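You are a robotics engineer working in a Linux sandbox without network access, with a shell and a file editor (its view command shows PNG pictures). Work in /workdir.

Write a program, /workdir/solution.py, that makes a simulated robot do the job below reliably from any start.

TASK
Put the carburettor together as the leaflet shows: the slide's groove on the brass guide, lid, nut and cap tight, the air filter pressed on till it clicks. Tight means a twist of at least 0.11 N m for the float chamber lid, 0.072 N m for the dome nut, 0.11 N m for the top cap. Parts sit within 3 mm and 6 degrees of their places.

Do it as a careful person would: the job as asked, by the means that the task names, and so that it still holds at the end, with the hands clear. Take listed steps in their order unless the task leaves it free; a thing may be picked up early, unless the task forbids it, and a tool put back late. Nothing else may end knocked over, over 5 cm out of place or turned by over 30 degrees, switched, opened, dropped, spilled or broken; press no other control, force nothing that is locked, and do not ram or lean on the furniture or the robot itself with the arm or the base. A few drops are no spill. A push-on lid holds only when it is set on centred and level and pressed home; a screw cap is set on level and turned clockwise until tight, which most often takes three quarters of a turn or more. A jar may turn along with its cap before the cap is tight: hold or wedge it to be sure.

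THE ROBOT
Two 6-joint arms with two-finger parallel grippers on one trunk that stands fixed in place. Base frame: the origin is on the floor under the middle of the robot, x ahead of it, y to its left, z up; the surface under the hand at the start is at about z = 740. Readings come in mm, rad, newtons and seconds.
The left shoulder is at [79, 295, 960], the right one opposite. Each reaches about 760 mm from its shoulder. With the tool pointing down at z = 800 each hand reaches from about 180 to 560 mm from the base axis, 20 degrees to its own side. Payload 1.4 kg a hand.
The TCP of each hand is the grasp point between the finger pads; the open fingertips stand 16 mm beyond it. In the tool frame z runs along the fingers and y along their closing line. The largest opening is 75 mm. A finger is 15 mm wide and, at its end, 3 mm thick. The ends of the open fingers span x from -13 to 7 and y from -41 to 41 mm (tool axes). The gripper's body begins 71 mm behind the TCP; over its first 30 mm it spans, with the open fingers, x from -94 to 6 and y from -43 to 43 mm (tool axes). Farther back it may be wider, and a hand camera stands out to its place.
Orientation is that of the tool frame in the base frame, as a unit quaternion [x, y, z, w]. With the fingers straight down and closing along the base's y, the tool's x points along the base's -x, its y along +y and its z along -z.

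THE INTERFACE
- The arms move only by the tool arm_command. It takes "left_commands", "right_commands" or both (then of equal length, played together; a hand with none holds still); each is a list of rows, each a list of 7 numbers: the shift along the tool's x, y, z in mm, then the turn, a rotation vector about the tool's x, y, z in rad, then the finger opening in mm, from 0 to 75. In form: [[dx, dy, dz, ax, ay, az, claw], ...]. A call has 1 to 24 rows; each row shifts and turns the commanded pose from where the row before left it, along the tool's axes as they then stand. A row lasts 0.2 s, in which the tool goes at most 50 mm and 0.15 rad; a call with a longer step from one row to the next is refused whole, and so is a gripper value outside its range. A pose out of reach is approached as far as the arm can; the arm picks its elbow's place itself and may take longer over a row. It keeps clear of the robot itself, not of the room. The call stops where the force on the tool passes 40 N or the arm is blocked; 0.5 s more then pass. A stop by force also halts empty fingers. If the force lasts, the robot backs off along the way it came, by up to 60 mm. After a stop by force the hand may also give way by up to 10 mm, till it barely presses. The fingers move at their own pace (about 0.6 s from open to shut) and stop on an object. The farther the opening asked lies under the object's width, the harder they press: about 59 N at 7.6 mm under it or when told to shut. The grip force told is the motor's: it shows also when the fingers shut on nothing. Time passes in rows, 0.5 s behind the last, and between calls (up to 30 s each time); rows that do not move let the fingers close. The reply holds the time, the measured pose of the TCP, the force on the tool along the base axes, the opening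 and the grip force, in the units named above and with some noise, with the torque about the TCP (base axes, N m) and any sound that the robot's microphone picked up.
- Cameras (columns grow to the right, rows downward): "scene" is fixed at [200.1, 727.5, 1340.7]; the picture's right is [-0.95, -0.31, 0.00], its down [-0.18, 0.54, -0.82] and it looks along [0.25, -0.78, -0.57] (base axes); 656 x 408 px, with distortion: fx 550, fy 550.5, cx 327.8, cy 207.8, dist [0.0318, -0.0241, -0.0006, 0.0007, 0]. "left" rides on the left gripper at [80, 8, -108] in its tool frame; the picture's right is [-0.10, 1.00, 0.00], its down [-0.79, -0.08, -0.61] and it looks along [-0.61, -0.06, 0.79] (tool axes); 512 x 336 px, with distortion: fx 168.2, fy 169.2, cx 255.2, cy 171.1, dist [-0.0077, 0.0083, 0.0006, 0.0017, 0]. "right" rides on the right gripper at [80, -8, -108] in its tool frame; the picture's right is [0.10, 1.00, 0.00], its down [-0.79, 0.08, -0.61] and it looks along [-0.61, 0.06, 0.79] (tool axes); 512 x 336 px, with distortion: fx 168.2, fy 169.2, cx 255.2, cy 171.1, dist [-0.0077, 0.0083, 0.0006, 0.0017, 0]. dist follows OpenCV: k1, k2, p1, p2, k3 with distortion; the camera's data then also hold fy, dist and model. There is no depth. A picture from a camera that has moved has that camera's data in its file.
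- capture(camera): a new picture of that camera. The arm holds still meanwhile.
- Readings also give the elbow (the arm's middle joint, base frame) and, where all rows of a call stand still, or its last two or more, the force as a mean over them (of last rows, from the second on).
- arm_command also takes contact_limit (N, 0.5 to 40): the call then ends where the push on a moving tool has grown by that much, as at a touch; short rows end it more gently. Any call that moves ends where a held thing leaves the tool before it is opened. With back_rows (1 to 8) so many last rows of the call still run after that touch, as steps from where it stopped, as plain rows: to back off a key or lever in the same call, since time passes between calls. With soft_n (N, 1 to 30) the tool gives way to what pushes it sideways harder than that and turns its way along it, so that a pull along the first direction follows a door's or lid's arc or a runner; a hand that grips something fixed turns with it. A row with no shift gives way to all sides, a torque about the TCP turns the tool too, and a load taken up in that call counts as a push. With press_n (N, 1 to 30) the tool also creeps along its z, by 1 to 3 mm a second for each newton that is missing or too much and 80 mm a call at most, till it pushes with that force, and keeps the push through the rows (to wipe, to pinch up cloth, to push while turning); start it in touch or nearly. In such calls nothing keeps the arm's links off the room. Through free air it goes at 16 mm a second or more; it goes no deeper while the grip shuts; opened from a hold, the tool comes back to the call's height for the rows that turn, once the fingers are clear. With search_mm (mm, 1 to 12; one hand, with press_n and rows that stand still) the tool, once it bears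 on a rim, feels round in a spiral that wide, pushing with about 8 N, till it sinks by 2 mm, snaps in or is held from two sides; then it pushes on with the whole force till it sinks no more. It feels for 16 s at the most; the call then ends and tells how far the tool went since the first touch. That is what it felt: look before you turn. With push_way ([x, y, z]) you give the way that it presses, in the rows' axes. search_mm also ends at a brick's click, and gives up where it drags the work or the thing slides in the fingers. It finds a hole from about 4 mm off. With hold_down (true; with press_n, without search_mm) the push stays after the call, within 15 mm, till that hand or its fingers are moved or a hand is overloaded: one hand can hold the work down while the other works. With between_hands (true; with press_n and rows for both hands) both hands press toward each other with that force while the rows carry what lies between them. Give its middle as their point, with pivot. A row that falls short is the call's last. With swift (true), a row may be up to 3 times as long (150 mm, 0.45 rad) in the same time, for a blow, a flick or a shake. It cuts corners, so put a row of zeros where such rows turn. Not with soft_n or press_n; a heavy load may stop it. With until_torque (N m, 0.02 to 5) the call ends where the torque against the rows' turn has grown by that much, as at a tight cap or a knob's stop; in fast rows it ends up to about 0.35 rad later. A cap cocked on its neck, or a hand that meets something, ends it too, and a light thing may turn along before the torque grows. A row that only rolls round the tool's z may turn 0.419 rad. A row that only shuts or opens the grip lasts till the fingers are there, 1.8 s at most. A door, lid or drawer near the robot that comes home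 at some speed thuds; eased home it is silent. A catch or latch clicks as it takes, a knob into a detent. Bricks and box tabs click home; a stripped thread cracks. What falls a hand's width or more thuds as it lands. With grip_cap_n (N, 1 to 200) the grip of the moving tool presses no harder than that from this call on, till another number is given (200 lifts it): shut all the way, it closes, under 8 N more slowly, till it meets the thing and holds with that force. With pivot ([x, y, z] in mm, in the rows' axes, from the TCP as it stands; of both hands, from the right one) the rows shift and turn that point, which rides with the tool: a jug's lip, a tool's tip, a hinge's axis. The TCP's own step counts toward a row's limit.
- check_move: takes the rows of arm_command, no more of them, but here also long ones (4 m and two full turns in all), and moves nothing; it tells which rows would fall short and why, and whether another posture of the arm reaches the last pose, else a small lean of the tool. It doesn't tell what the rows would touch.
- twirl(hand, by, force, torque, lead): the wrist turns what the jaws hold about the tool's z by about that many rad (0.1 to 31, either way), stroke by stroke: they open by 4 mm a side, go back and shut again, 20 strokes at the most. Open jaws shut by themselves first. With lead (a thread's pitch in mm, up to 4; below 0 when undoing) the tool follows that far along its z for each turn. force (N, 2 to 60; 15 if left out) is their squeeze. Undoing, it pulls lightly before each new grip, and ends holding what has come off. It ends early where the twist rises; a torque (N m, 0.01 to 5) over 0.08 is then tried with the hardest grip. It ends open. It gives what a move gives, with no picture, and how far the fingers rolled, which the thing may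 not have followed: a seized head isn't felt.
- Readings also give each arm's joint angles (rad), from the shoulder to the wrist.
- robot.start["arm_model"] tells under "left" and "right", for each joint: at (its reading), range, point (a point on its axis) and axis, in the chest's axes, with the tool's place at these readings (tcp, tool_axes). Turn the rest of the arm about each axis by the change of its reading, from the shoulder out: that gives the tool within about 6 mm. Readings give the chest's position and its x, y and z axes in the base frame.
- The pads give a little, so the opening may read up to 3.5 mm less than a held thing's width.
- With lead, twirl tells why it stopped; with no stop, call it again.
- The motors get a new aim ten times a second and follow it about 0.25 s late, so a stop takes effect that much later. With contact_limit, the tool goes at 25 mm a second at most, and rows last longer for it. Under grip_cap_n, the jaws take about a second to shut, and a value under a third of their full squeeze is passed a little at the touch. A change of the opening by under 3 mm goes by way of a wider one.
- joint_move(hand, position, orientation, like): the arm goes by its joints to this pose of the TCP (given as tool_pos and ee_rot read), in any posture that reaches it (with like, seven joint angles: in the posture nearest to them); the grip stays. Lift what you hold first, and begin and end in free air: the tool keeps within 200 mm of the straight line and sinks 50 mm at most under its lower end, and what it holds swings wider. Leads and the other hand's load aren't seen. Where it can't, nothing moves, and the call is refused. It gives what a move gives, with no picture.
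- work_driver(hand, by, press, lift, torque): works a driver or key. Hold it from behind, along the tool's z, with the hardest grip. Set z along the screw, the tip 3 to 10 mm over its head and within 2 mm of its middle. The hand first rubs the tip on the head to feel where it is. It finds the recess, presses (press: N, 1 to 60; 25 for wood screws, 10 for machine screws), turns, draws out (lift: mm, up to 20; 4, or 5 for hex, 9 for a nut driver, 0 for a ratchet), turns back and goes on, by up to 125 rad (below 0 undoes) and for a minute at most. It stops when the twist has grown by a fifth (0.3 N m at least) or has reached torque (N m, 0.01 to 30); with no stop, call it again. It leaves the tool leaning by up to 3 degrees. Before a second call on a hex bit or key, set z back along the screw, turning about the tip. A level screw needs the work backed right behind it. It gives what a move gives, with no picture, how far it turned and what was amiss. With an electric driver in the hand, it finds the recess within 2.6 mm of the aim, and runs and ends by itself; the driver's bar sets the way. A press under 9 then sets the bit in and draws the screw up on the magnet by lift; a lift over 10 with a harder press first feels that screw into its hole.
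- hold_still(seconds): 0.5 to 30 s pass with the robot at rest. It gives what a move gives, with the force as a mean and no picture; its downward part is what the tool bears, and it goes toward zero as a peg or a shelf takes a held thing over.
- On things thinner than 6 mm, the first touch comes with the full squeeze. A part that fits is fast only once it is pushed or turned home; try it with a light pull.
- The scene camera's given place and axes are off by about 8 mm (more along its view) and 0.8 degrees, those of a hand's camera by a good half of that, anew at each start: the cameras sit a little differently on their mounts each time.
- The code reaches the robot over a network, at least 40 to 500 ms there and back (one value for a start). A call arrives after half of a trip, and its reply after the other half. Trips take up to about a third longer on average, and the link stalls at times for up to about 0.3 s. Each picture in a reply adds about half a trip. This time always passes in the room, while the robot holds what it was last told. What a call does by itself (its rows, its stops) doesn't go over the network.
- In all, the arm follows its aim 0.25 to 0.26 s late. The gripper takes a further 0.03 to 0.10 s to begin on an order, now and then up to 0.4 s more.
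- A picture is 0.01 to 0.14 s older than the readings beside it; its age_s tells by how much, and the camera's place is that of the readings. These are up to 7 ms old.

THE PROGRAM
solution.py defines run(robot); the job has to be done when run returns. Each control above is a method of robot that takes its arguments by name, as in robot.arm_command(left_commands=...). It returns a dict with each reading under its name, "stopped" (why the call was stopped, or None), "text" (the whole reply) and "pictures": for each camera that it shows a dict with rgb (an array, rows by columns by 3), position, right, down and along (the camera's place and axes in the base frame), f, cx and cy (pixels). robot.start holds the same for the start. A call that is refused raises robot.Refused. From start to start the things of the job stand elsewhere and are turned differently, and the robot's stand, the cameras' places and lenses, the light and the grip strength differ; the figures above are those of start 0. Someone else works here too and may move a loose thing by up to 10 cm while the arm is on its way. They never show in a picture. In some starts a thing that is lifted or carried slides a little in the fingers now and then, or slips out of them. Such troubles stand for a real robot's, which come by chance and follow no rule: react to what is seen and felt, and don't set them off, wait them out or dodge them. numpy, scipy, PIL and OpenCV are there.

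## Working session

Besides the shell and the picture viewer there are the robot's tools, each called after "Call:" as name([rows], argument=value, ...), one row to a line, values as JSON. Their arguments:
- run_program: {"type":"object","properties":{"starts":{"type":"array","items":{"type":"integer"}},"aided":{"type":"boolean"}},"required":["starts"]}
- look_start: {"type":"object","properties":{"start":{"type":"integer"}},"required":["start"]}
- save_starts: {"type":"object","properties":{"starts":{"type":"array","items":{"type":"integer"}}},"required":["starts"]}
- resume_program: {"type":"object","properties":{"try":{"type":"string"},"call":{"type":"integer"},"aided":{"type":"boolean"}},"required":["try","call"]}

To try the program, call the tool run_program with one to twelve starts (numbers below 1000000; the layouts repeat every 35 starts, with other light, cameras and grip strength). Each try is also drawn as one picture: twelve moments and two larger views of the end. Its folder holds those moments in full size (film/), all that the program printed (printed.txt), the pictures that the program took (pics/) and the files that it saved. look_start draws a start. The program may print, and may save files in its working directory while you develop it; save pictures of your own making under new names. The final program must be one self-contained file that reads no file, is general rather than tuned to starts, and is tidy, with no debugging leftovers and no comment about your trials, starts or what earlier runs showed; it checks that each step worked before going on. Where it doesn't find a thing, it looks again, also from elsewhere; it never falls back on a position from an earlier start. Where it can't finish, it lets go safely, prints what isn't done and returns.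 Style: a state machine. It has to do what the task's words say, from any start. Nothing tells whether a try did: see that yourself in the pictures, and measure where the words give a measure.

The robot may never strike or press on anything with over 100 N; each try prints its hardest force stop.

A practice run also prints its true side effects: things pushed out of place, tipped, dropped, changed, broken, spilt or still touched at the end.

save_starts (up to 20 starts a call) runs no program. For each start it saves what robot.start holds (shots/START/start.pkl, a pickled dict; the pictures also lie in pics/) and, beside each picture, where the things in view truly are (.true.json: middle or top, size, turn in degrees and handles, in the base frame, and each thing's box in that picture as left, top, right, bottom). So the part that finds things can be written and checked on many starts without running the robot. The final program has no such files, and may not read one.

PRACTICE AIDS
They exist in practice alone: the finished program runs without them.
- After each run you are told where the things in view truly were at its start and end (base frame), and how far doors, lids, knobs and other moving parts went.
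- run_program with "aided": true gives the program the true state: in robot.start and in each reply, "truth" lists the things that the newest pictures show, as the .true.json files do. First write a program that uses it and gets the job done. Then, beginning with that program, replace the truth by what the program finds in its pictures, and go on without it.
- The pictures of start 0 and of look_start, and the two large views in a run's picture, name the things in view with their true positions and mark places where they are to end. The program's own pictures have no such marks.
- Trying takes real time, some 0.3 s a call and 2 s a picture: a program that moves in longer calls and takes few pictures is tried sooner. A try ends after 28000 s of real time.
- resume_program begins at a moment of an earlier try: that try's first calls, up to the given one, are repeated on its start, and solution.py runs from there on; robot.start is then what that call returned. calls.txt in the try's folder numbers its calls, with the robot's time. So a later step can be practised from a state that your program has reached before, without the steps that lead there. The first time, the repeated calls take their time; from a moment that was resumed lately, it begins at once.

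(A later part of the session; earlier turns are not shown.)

```bash
cd /workdir/runs; for s in 0 2 5; do echo == $s; grep -E "facing|aim |touch|press|TROUBLE PUSH|heard|grip miss" 036_start$s/log.txt | awk '/facing/{f=1} f' | head -13 | cut -c1-125 | sed 's/^ *//; s/   */ /g'; done; grep -h "load filter" 036_*/log.txt | awk '{gsub(/[\[\]]/," "); printf "%s ",$5}'; echo;  grep -h "load nut" 036_*/log.txt | awk '{gsub(/[\[\]]/," "); printf "%s ",$5}'; echo; grep -h "facing" 036_*/log.txt | cut -c14-90
```

```text
== 0
779 1510 facing [-0.7 0.4 2.2] 0.47 vs(6.4 1.0 -0.2 TILT89)
788 1525 grip miss [-1.2 -1.7 -0.6] opening 27.4
791 1527 aim [ 1.1 0.3 11.6] vs(5.7 1.7 -0.4 TILT90)
797 1537 aim [ 0.9 0.4 13.2] vs(5.6 1.3 -0.1 TILT90)
799 1540 aim [-0.2 0.2 12.8] vs(5.3 1.7 -0.2 TILT90)
800 1542 touch [0.7 1.2 2.2]
801 1544 press 5 [-0.3 0.9 2. ] [] [4.5, 3.2, -1.9]
802 1546 [arm_command] {'heard': 'snap'}
802 1546 press 10 [-1.5 1.2 0.4] ['snap'] [6.5, 7.6, -1.4]
805 1549 TROUBLE PUSH_ON the arm stopped: stopped in row 5 (right hand): the arm was blocked; the commanded pose is now the
807 1554 aim lost [-13.5 -24.8 -6.8 85.2 -28.5 -23. ]
817 1584 aim lost [ -0.7 40.5 1.7 -59.1 -53.4 35.2]
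820 1588 aim lost [ 10.9 84.8 19.1 -35.4 -123.8 43. ]
== 2
990 1930 facing [-0.7 -0.4 2.3] 0.31 vs(12.1 -1.9 1.4 TILT89)
999 1946 grip miss [ 0.4 1.2 -0.3] opening 27.3
1002 1948 aim [ 2.8 -2.1 13.8] vs(12.0 -1.4 0.9 TILT89)
1008 1958 aim [ 0.8 -0.2 13.2] vs(12.1 -1.9 1.1 TILT89)
1012 1965 aim [ 0. -0.4 11.5] vs(11.9 -1.1 0.9 TILT89)
1013 1968 touch [ 0.1 -1.1 6.9]
1014 1970 press 5 [-1.1 -0.9 6.8] [] [7.1, -3.3, -1.9]
1015 1971 [arm_command] {'heard': 'snap'}
1015 1971 press 10 [-3.5 -1.9 1.5] ['snap'] [4.3, -6.8, -1.0]
1018 1975 TROUBLE PUSH_ON the arm stopped: stopped in row 5 (left hand): the arm was blocked; the commanded pose is now the 
1032 2018 aim lost [ 6.7 42.9 13.5 163.1 5.8 -23. ]
1042 2034 aim lost [-10.4 43.8 22.9 159.9 9.4 -23. ]
1047 2041 aim lost [ 2. -22.7 -7.9 -71.6 5.3 -1.4]
== 5
787 1500 facing [-1.5 0.8 0.4] 0.36 vs(12.5 3.0 -1.7 TILT89)
793 1508 grip miss [-0.1 -0.2 -0.4] opening 27.4
796 1510 aim [ 0.4 -0.8 12.4] vs(12.2 3.3 -1.7 TILT90)
800 1517 aim [ 0.8 0.6 12. ] vs(13.0 2.5 -2.1 TILT89)
806 1526 aim [ 0.2 0.5 10.7] vs(12.4 2.5 -1.6 TILT90)
810 1535 touch [2.3 1.7 5.1]
811 1536 [arm_command] {'heard': 'snap'}
811 1536 press 5 [1.1 2.3 1.9] ['snap'] [2.7, 2.7, -2.0]
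812 1538 press 10 [0.5 2.6 0.5] ['snap'] [4.4, 6.7, -1.2]
-0.2 2. -2.2 -0.3 1.9 -2.2 -0.4 -0.5 -0.1 -0.5 -0.5 -0.4 -3.6 -0.3 0.4 -0.5 1.9 -2. -0.2 3.5 -3.2 -1.5 2.8 -2.8 -0.1 2. -0.3 -0.9 2.4 -2.4 -0.3 1.9 -2.3 -1.1 2.7 -2.8 -0.7 1.9 -2. -0.4 2. -2.2 -0.7 2.3 -2.3 -1.1 2.6 -2.5 -0.6 2. -2. -0.3 1.9 -1.8 -0.5 2.1 -2.1 -0.2 1.9 -1.8 -0.7 2.1 -2.3 -0.8 2.3 -2.3 -0.7 2.2 -2.2 -0.4 1.9 -1.9 1.5 -2.6 0.7 -0.2 1.8 -1.9 -0.3 2. -1.9 -0.3 1.9 -1.9 -0.6 -0.7 -0. 2.3 -2.3 4.5 0.1 0.3 1.9 1. 0.3 -1. 1.2 -0.5 2. 2. -0.2 -0.2 -0.7 2.2 -2.1 -0.9 2.2 -2.3 -0.8 -0.1 
-1.3 0.1 0.8 -0.1 1. -0.9 -0.2 -3.7 3.9 -0.2 -3.6 3.7 0.3 -4. 4.2 -0.3 -3.9 3.8 -0.4 -0.3 1. -0.5 -0.3 0.2 -0.1 -0.3 4. -3.6 0.2 -0.2 0.5 -0.1 0.9 -0.7 
 facing [-0.7  0.4  2.2] 0.47 vs(6.4 1.0 -0.2 TILT89)
 facing [-0.7 -0.4  2.3] 0.31 vs(12.1 -1.9 1.4 TILT89)
 facing [-0.2 -0.1  3.5] 0.44 vs(-10.2 3.5 1.4 TILT90)
 facing [-1.6 -1.  -2.1] 0.43 vs(1.5 -0.1 1.1 TILT90)
 facing [-0.1 -0.1 -4.1] 0.27 vs(2.7 1.4 -2.2 TILT88)
 facing [-1.5  0.8  0.4] 0.36 vs(12.5 3.0 -1.7 TILT89)
```

```bash
cd /workdir; wc -l dev/src/*.py; cat mk.sh; ls runs | tail -8
```

```text
   120 dev/src/00_head.py
   442 dev/src/10_arm.py
   258 dev/src/20_view.py
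   211 dev/src/30_shape.py
   186 dev/src/40_parts.py
   339 dev/src/50_bench.py
   295 dev/src/60_plan.py
   519 dev/src/70_job.py
  2370 total
#!/bin/bash
# mk.sh [checkpoint]: development build
cd /workdir; cat dev/src/*.py dev/devlog.py > solution.py; echo "RESUME = '$1'" >> solution.py; python -m py_compile solution.py && rm -rf __pycache__
034_start5
035_start5
036_start0
036_start12
036_start2
036_start27
036_start3
036_start5
```

```bash
cd /workdir/dev; cat src/70_job.py
```

```text
# ---------------------------------------------------------------- the job

# The left hand's poses for looking over the bench (x, y, z, yaw and lean in degrees); the right one mirrors them.
SURVEY = np.array([(300, 80, 880, -10, 0), (400, 120, 870, -55, 10), (480, 110, 880, 10, 25),
                   (380, 60, 870, 45, -5), (520, 20, 880, -25, 35), (340, 20, 850, -85, 15)], float)

# The misses that may remain, along and about the base axes (mm and degrees).
FOR_GRIPPING, FOR_STANDING = (1, 1, 1.5, 1.5, 1.5, 4), (4, 4, 2, 1.5, 1.5, 4)
FOR_INSERTING, FOR_PUSHING = (0.45, 0.45, 2, 1.2, 1.2, 2.5), (0.8, 0.8, 0.6, 1.5, 1.5, 1.5)

SHOULDER = 1                        # the joint that alone takes a part into its mouth
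BODY_WEIGHT = 2.3                   # N
RUN_PRESS, TIGHT_PRESS, LOOSE_PRESS = 12, 26, 30    # N down on a screwed part, so that the mat holds the body
TIGHT_GRIP = 55                     # N
LAST_STROKE, OVERRUN = 60 * DEG, 30 * DEG           # the last stroke starts and ends so far from the seat
ALONG = 8 * DEG                     # the body must follow the last stroke so far
MOST_TRIES, MOST_TROUBLES = 10, 16


class State(Enum):
    SURVEY = auto()         # look over the bench and find the parts
    CHOOSE = auto()         # decide what comes next
    FETCH = auto()          # pick a part up
    SET_DOWN = auto()       # stand it on the mat
    CARRY = auto()          # bring it over the body
    INSERT = auto()         # lower it into its place
    REACH = auto()          # put a hand round a part that is not tight yet
    REGRIP = auto()         # go back for another stroke
    SCREW = auto()          # turn by one stroke
    STRAIGHTEN = auto()     # set the union's spout right
    LOOSEN = auto()         # turn the nut back if it has locked the union askew
    BRACE = auto()          # bring the filter near and hold the body
    PUSH_ON = auto()        # press the filter home
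    CHECK = auto()          # see that the part sits right
    RECOVER = auto()        # get the hands clear after trouble
    FINISH = auto()         # leave the bench and report
    END = auto()


class Job:
    """The state machine: each state is the method of its name and returns the next state."""

    def __init__(self, robot):
        self.bench = Bench(robot)
        self.done = []              # the parts that sit right
        self.surveys = self.tries = self.troubles = 0
        self.doubts = 0             # troubles since the last look over the bench or the last part
        self.errand = None
        self.arm = None             # the arm at work
        self.origin = None          # where the load was picked up
        self.stroke = None
        self.turned = 0.0           # rad that the part has gone down its thread
        self.snug = False           # whether it has begun to take the body along
        self.spout_right = self.undoing = False

    def run(self, state=State.SURVEY):
        while state is not State.END:
            entered(self, state) #dev
            try:
                state = getattr(self, state.name.lower())()
            except (Trouble, self.bench.link.robot.Refused) as trouble:
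                print(f"{state.name}: {trouble}")
                note('TROUBLE', state.name, trouble) #dev
                self.troubles, self.doubts = self.troubles + 1, self.doubts + 1
                if state is State.FINISH:
                    return self.report()
                state = State.RECOVER if self.troubles < MOST_TROUBLES else State.FINISH

    @property
    def step(self):
        return STEPS[len(self.done)]

    @property
    def body(self):
        return self.bench.places[BODY]

    # -- finding and choosing

    def survey(self):
        bench, first = self.bench, self.bench.mat is None
        blanket = Relief(np.maximum(bench.ground, TABLE + bench.assembly.height), [])
        poses = SURVEY + np.sin(self.surveys * np.array([2.4, 1.3, 0, 4.1, 0])) * [30, 40, 0, 25, 0]
        self.surveys, self.doubts = self.surveys + 1, 0
        views = []
        for arm in bench.arms:
            bench.park(bench.other(arm), blanket)
            bench.rise(arm, relief=blanket)
            side = np.sign(arm.base[1])
            for x, y, z, yaw, lean in poses:
                pose = Pose([x, side * y, z + bench.assembly.height - BODY.shape.height],
                            tool_axes(side * yaw * DEG, lean * DEG))
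                if np.isfinite(arm.effort(pose)):
                    bench.travel(arm, pose, 75, blanket)
                    views.append(bench.capture(arm) if first else bench.look(arm))
            if first:
                arm.seen_mount = fit_mount([view for view in views if view.arm is arm], arm.seen_mount)
        bench.park(bench.arms[-1], blanket)
        if first:
            views = calibrate(views, bench.arms, bench.map)
            adjust_bundle(views, bench.arms, bench.map)
            bench.mat, bench.ground = map_ground(views)
            for view in views: keep(bench, view) #dev
        bench.search_all(views)
        note('  ', len(views), 'views', [(part.name, versus(part, place)) for part, place in bench.places.items()]) #dev
        return State.CHOOSE

    def choose(self):
        bench = self.bench
        if self.done == STEPS:
            return State.FINISH
        missing = [part for part in (BODY, self.step) if part not in bench.places and part not in bench.fitted]
        if self.doubts > (0 if missing else 1):
            return State.SURVEY
        if missing:
            raise Trouble(f"the {missing[0].name} is not found")
        self.tries += 1
        if self.tries > MOST_TRIES:
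            self.tries = 0
            raise Trouble(f"the {self.step.name} makes no headway")
        if self.spout_due and not self.undoing:
            return State.STRAIGHTEN
        planner = Planner(bench, self.step)
        if self.step in bench.fitted and self.step.thread and planner.workable():
            self.stroke = planner.stroke()
            return State.REACH
        self.errand = planner.next_errand()
        note('   errand', self.errand.part.name, self.errand.grasp.arm.side, 'lean %.0f' % (180 - self.errand.grasp.pose.tilt / DEG), self.errand.spot and (self.errand.spot.p[:2], round(self.errand.spot.yaw / DEG))) #dev
        return State.FETCH

    def go_to(self, arm, pose, claw=None):
        """Swings an arm to a pose, with the other one out of its way, and looks."""
        self.arm = arm
        self.bench.park(self.bench.other(arm))
        self.bench.travel(arm, pose, claw)
        return self.bench.look(arm)

    # -- picking up and setting down

    def take_hold(self, arm, pose, part, force, width=None):
        arm.trim(pose, FOR_GRIPPING, PAD, tries=4)
        miss = arm.miss(pose, PAD) #dev
        arm.relax()
        arm.grip(0, grip_cap_n=force)
        note('   grip miss', miss, 'opening', arm.opening) #dev
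        if not arm.holds(width or part.width):
            raise Trouble(f"the fingers shut to {arm.opening:.0f} mm on the {part.name}")

    def has_slid(self, view):
        """Whether the load has slid in the fingers, so that it has to be picked up anew."""
        slid = self.bench.sight_load(view)
        if slid:
            print(f"the {self.bench.load.part.name} has slid in the fingers")
        return slid

    def fetch(self):
        bench, part, station = self.bench, self.errand.part, self.errand.grasp
        arm, width = station.arm, bench.handle(part)[0]
        grasp = bench.places[part].inverse() @ station.pose
        if bench.sight(self.go_to(arm, station.pose.raised(station.hover), min(width + SPARE, 75)), part):
            return State.CHOOSE
        arm.glide((bench.places[part] @ grasp).raised(4))
        if bench.sight(bench.look(arm), part):
            bench.rise(arm)
            return State.CHOOSE
        self.take_hold(arm, bench.places[part] @ grasp, part, part.force, width)
        tool, self.origin = bench.look(arm).tool, bench.places.pop(part)
        bench.load = Load(part, arm, hold_of(part, tool, self.origin))
        arm.burden = BODY_WEIGHT * (part is BODY)
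        arm.glide(arm.pose.raised(12), 4)
        bench.rise(arm, 25)
        if self.has_slid(bench.look(arm)) or self.errand.spot:
            return State.SET_DOWN
        return State.BRACE if part is FILTER else State.CARRY

    def set_down(self):
        bench, load = self.bench, self.bench.load
        arm, planner = load.arm, Planner(bench, load.part)
        wishes = [(self.errand.spot or self.origin, False)] + [(spot, True) for spot in [self.origin, *planner.free_spots()]]
        station = next(filter(None, (planner.delivery(load, *wish) for wish in wishes)), None)
        if not station:
            raise Trouble(f"there is no spot for the {load.part.name}")
        spot = station.pose @ load.hold
        bench.sight_load(self.go_to(arm, station.pose.raised(station.hover)))
        goal = spot @ load.hold.inverse()
        arm.glide(goal.raised(6))
        arm.trim(goal.raised(5), FOR_STANDING, load.hold.p, tries=3)
        missing = arm.lower(load.pose.p[2] - TABLE + 2)
        note('   stood', load.pose.p, 'missing %.1f' % missing) #dev
        bench.places[load.part] = standing(*load.pose.p[:2], load.pose.yaw)
        self.let_go(min(bench.handle(load.part)[0] + SPARE, 75))
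        bench.rise(arm, 25)
        bench.sight(bench.look(arm), load.part)
        return State.CHOOSE

    def let_go(self, opening):
        arm, self.bench.load = self.bench.load.arm, None
        arm.burden = 0.0
        arm.relax()
        arm.grip(opening)

    # -- fitting from above

    def carry(self):
        bench, load = self.bench, self.bench.load
        station = Planner(bench, load.part).delivery(load)
        if not station:
            return State.SET_DOWN
        view = self.go_to(load.arm, station.pose.raised(station.hover))
        if self.has_slid(view):
            return State.SET_DOWN
        return State.CARRY if bench.sight(view, BODY) else State.INSERT

    def insert(self):
        bench, load = self.bench, self.bench.load
        part, arm = load.part, load.arm
        facing = np.eye(3) if part.keyed else about_z(load.pose.yaw - self.body.yaw)

        def at_mouth():
            return self.body @ Pose(part.at_height(part.mouth).p + offset, facing) @ load.hold.inverse()

        def over_mouth():
            q = arm.solve(at_mouth())
            q[SHOULDER] += 7 / arm.jacobian(q)[1][2, SHOULDER]
            return arm.pose_at(q)

        def depth():
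            return part.mouth - self.body.inverse()(load.pose.p)[2]

        for offset in np.vstack([np.zeros((2, 3)), circle(1, 0, 3)]):
            arm.glide(over_mouth().raised(1.5))
            for look in range(4):
                view = bench.look(arm)
                slid = look == 0 and self.has_slid(view)
                if bench.sight(view, BODY) or slid:
                    bench.rise(arm)
                    return State.SET_DOWN if slid else State.CARRY
                note('   aim', self.body.inverse()(load.pose.p) - part.at_height(part.mouth).p) #dev
                if arm.trim(over_mouth(), FOR_INSERTING, load.hold.p, SHOULDER, tries=0):
                    break
                arm.trim(over_mouth(), FOR_INSERTING, load.hold.p, SHOULDER, tries=5)
            arm.edge(at_mouth().raised(-1), load.hold.p, [SHOULDER])
            note('   entered', self.body.inverse()(load.pose.p) - part.at_height(part.mouth).p) #dev
            arm.lower(part.depth - depth() + 2 * bool(part.thread))
            if part is SLIDE and 1 < depth() < part.depth - 3:
                self.feel_for_guide(depth)
            bench.sight(bench.look(arm), BODY)
            note('   inserted', self.body.inverse()(load.pose.p) - part.at_height(part.mouth).p, versus(part, load.pose)) #dev
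            if depth() > part.depth - 3:
                break
            arm.glide(arm.pose.raised(depth() + 6), 3, free=False)
        else:
            raise Trouble(f"the {part.name} does not go in")
        if part.thread:
            self.stroke, self.turned, self.snug = Planner(bench, part).stroke(arm), 0.0, False
            bench.put_on(part, part.at_height(part.mouth - part.depth))
            bench.load = None
            return State.SCREW
        self.let_go(part.width + STROKE_SPARE)
        bench.put_on(part, part.seat)
        return State.CHECK

    def feel_for_guide(self, depth):
        """Twists the slide to and fro in the bore till its groove takes the guide."""
        arm = self.bench.load.arm
        for twist in (10, -20, 30, -40):
            arm.relax()
            arm.follow(arm.arc(self.bench.load.pose.p, twist * DEG), free=False)
            arm.lower(SLIDE.depth - depth())
            note('   twist', twist, 'depth %.1f' % depth()) #dev
            if depth() > SLIDE.depth - 3:
                return
        self.bench.groove[:] = 0
        raise Trouble("the slide's groove does not take the guide")

    # -- screwing

    @property
    def nearly_tight(self):
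        return self.snug or self.turned > self.step.thread - LAST_STROKE - 15 * DEG

    @property
    def spout_due(self):
        """Whether the union must be set straight now, before the nut locks it."""
        return self.step is NUT and NUT in self.bench.fitted and self.nearly_tight and not self.spout_right

    def stroke_start(self):
        ahead = Pose(R=about_z(-self.stroke.span * self.undoing))
        return self.body @ self.bench.fitted[self.step] @ ahead @ self.stroke.grasp

    def reach(self):
        arm, part = self.stroke.arm, self.step
        view = self.go_to(arm, self.stroke_start().raised(self.stroke.hover), part.width + STROKE_SPARE)
        if self.bench.sight(view, BODY):
            return State.CHOOSE
        arm.glide(self.stroke_start().raised(4))
        self.bench.sight(self.bench.look(arm), BODY)
        return State.REGRIP

    def regrip(self):
        arm, part, start = self.stroke.arm, self.step, self.stroke_start()
        if np.isinf(arm.effort(start)):
            self.bench.rise(arm)
            return State.CHOOSE
        back = wrap(start.yaw - arm.pose.yaw - 1) + 1
        if back > ALONG:
            shares = np.linspace(1, 0, int(back / 0.11) + 2)[1:]
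            swing = turned_by(start, -back * shares, self.body(part.seat.p)).raised(3 * np.sin(np.pi * shares) ** 0.5)
            arm.follow([arm.solve(pose) for pose in swing])
        self.take_hold(arm, start, part, TIGHT_GRIP if self.nearly_tight else part.force)
        return State.LOOSEN if self.undoing else State.SCREW

    def twist(self, angle, press):
        """Turns the gripped part while pressing on it and lets go; returns how far the body has followed."""
        bench, arm, part = self.bench, self.stroke.arm, self.step
        centre, before, force = self.body(part.seat.p), arm.pose.yaw, -UP * press
        inward = np.clip(CHAMBER / 2 - part.seat.p[0], -15, 15) * (press > RUN_PRESS)
        bearing = self.body(part.seat.p + [inward, 0, 0])
        path = [arm.q] * 3 + arm.arc(centre, angle)
        arm.push(path, [force / 3, force * 2 / 3] + [force] * (len(path) - 2), bearing)
        angle = wrap(arm.pose.yaw - before)
        lag = (arm.aim - arm.q - arm.strain(arm.q, force, bearing)) * 1000; op = arm.opening; zz = arm.pose.p[2] - 756; tz = arm.reading('ft_torque')[2] #dev
        arm.relax()
        arm.grip(part.width + STROKE_SPARE)
        view = bench.look(arm)
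        along = bench.sight_turned(view, centre, angle)
        self.turned -= angle - along
        left = max(1 - self.turned / part.thread, 0)
        bench.put_on(part, part.seat.raised(left * (part.mouth - part.depth - part.seat.p[2])))
        note('   stroke %.0f along %.0f turned %.0f proud %.1f share %.2f op %.1f tip %.1f lag %.0f' % (angle / DEG, along / DEG, self.turned / DEG, *bench.sight_fitted(view, part), op, zz, lag[5]), tz, truly(part)) #dev
        return abs(along)

    def screw(self):
        part, last = self.step, self.nearly_tight
        left = part.thread - self.turned
        angle = np.clip(left, 0, LAST_STROKE + 15 * DEG) + OVERRUN if last else left - LAST_STROKE
        along = self.twist(-min(max(angle, OVERRUN), self.stroke.span), TIGHT_PRESS if last else RUN_PRESS)
        if along > ALONG and last:
            return State.CHECK
        if self.turned > part.thread + 2 * np.pi:
            raise Trouble(f"the {part.name} does not get tight")
        self.snug = along > ALONG
        if self.snug or self.spout_due:
            self.bench.rise(self.stroke.arm)
            return State.CHOOSE
        return State.REGRIP

    def loosen(self):
        self.twist(min(self.stroke.span, LAST_STROKE), LOOSE_PRESS)
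        self.undoing = self.turned > self.step.thread - 20 * DEG
        self.snug = False
        self.bench.rise(self.stroke.arm)
        return State.CHOOSE

    def spout_error(self, arm):
        """By how much the union is turned off its seat; if its spout is hidden, the hand looks from elsewhere."""
        for swing in (0, 40, -80):
            pose = arm.pose.turned_about(self.body(UNION.seat.p), UP * swing * DEG).raised(25)
            if swing and np.isfinite(arm.effort(pose)):
                self.bench.travel(arm, pose)
            view = self.bench.look(arm)
            self.bench.sight(view, BODY)
            angle = self.bench.sight_spout(view)
            note('   spout', angle and '%.1f' % (angle / DEG), truly(UNION), truly(BODY)) #dev
            if angle is not None:
                return angle
        raise Trouble("the union's spout is not in sight")

    def straighten(self):
        bench = self.bench
        station = Planner(bench, UNION).regrasp()
        if not station:
            self.errand = Planner(bench, BODY).body_errand(UNION)
            return State.FETCH
        arm, known = station.arm, bench.fitted[UNION].yaw
        self.arm = arm
        bench.park(bench.other(arm))
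        bench.travel(arm, station.pose.raised(station.hover), UNION.width + STROKE_SPARE)
        grasp = (self.body @ bench.fitted[UNION]).inverse() @ station.pose
        angle = self.spout_error(arm)
        self.spout_right = abs(angle) < 2.5 * DEG
        if self.spout_right or abs(wrap(angle - known)) > 25 * DEG:
            return State.CHOOSE
        grasp = UNION.seat @ Pose(R=about_z(known)) @ grasp
        bench.travel(arm, self.body @ grasp.raised(station.hover))
        arm.glide(self.body @ grasp.raised(5))
        bench.sight(bench.look(arm), BODY)
        self.take_hold(arm, self.body @ grasp, UNION, UNION.force)
        angle = np.clip(angle, -40 * DEG, 40 * DEG)
        arm.follow(arm.arc(self.body(UNION.seat.p), -angle), free=False)
        bench.put_on(UNION, bench.fitted[UNION] @ Pose(R=about_z(-angle)))
        arm.relax()
        arm.grip(UNION.width + STROKE_SPARE)
        bench.rise(arm)
        return State.CHOOSE

    # -- the filter

    def push_pose(self, gap, height=0.0):
        return (self.body @ FILTER.seat @ self.bench.load.hold.inverse().raised(gap)).raised(height)

    def brace(self):
        bench, pusher = self.bench, self.bench.load.arm
        holder = bench.other(pusher)
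        view = self.go_to(pusher, self.push_pose(PUSH_GAP, 40))
        if self.has_slid(view):
            return State.SET_DOWN
        if bench.sight(view, BODY):
            return State.BRACE if np.isfinite(Planner(bench, FILTER).push_cost(pusher, self.body)) else State.SET_DOWN
        bench.travel(holder, self.body @ BRACE @ Pose([0, 0, -BRACE_RUN]), BRACE_OPENING)
        pusher.glide(self.push_pose(PUSH_GAP, 2))
        bench.look(pusher)
        for back in (20, 3):
            view = bench.look(holder)
            if bench.sight(view, BODY):
                raise Trouble("the body has been moved")
            if back == 20:
                bench.sight_facing(view)
            holder.glide(self.body @ BRACE @ Pose([0, 0, -back]))
        self.take_hold(holder, self.body @ BRACE, BODY, BODY.force)
        return State.PUSH_ON

    def push_on(self):
        bench, load = self.bench, self.bench.load
        pusher, holder = load.arm, bench.other(load.arm)
        for height in (0, 0, 2, -2):
            bench.sight(bench.look(pusher), BODY)
            pusher.glide(self.push_pose(12, height), 4)
            for _ in range(3):
                bench.sight(bench.look(pusher), BODY)
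                note('   aim', (self.body @ FILTER.seat).inverse()(load.pose.p), versus(FILTER, load.pose)) #dev
                if pusher.trim(self.push_pose(12, height), FOR_PUSHING, load.hold.p, tries=0):
                    break
                pusher.trim(self.push_pose(12, height), FOR_PUSHING, load.hold.p, tries=5)
            pusher.edge(self.push_pose(0, height), load.hold.p, [joint for joint in range(6) if joint != SHOULDER])
            note('   touch', (self.body @ FILTER.seat).inverse()(load.pose.p)) #dev
            if self.press_home(pusher, holder):
                break
            pusher.glide(self.push_pose(PUSH_GAP, height), 4, free=False)
        else:
            raise Trouble("the filter does not click")
        bench.put_on(FILTER, FILTER.seat)
        self.let_go(66)
        pusher.glide(pusher.pose @ Pose([0, 0, -50]))
        holder.grip(BRACE_OPENING)
        holder.glide(holder.pose @ Pose([0, 0, -BRACE_RUN]))
        self.arm = pusher
        return State.CHECK

    def press_home(self, pusher, holder):
        """Presses filter and body together, harder and harder; returns whether they clicked."""
        link, inward, point = self.bench.link, self.body.R[:, 1], self.body(FILTER.seat.p)
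        postures = {pusher: (pusher.q, inward), holder: (holder.q, -inward)}

        def ramp(forces):
            play_together({arm: [q + arm.lead(q, 0) + arm.strain(q, way * force, point) for force in forces]
                           for arm, (q, way) in postures.items()})

        for force in range(5, 26, 5):
            clicked = any("snap" in sound or "click" in sound for sound in link.sounds)
            ramp(np.linspace(force - 4, force, 5))
            note('   press', force, (self.body @ FILTER.seat).inverse()(self.bench.load.pose.p), link.sounds, pusher.reading('ft_force')) #dev
            if clicked:
                break
        play_together({arm: list(np.linspace(arm.aim, arm.q + arm.lead(arm.q, 0), 6)[1:]) for arm in postures})
        return any("snap" in sound or "click" in sound for sound in link.sounds)

    # -- checking, recovering and ending

    def check(self):
        bench, part, arm = self.bench, self.step, self.arm
        bench.rise(arm)
        view = bench.look(arm)
        bench.sight(view, BODY)
        proud, share = bench.sight_fitted(view, part)
        note('   CHECKED', part.name, 'proud %.1f share %.2f' % (proud, share), truly(part), truly(BODY)) #dev
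        if part is NUT and abs(self.spout_error(arm)) > 4.5 * DEG:
            self.spout_right, self.undoing = False, True
            return State.CHOOSE
        self.done.append(part)
        self.tries = self.doubts = 0
        return State.CHOOSE

    def recover(self):
        bench, load = self.bench, self.bench.load
        if load and not load.arm.holds(bench.handle(load.part)[0]):
            print(f"the {load.part.name} has slipped out")
            load.arm.burden, bench.load = 0.0, None
            load = None
        for arm in bench.arms:
            arm.unbend()
        if load:
            load.arm.glide(load.arm.pose.shifted(20 * load.pose.R[:, 2]), 4, free=False)
        for arm in bench.arms:
            if not load or arm is not load.arm:
                arm.relax()
                arm.grip(min(arm.opening + STROKE_SPARE, 75) if arm.claw == 0 else arm.claw)
            bench.rise(arm)
        if load:
            self.errand.spot = None
            return State.SET_DOWN
        return State.CHOOSE

    def finish(self):
        for arm in self.bench.arms:
            self.bench.rise(arm)
        for arm in self.bench.arms:
            self.bench.park(arm)
        self.report()
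        return State.END

    def report(self):
        missing = [part.name for part in STEPS if part not in self.done]
        print("Not fitted: " + ", ".join(missing) if missing else "The carburettor is put together.")


def run(robot):
    Job(robot).run()
```

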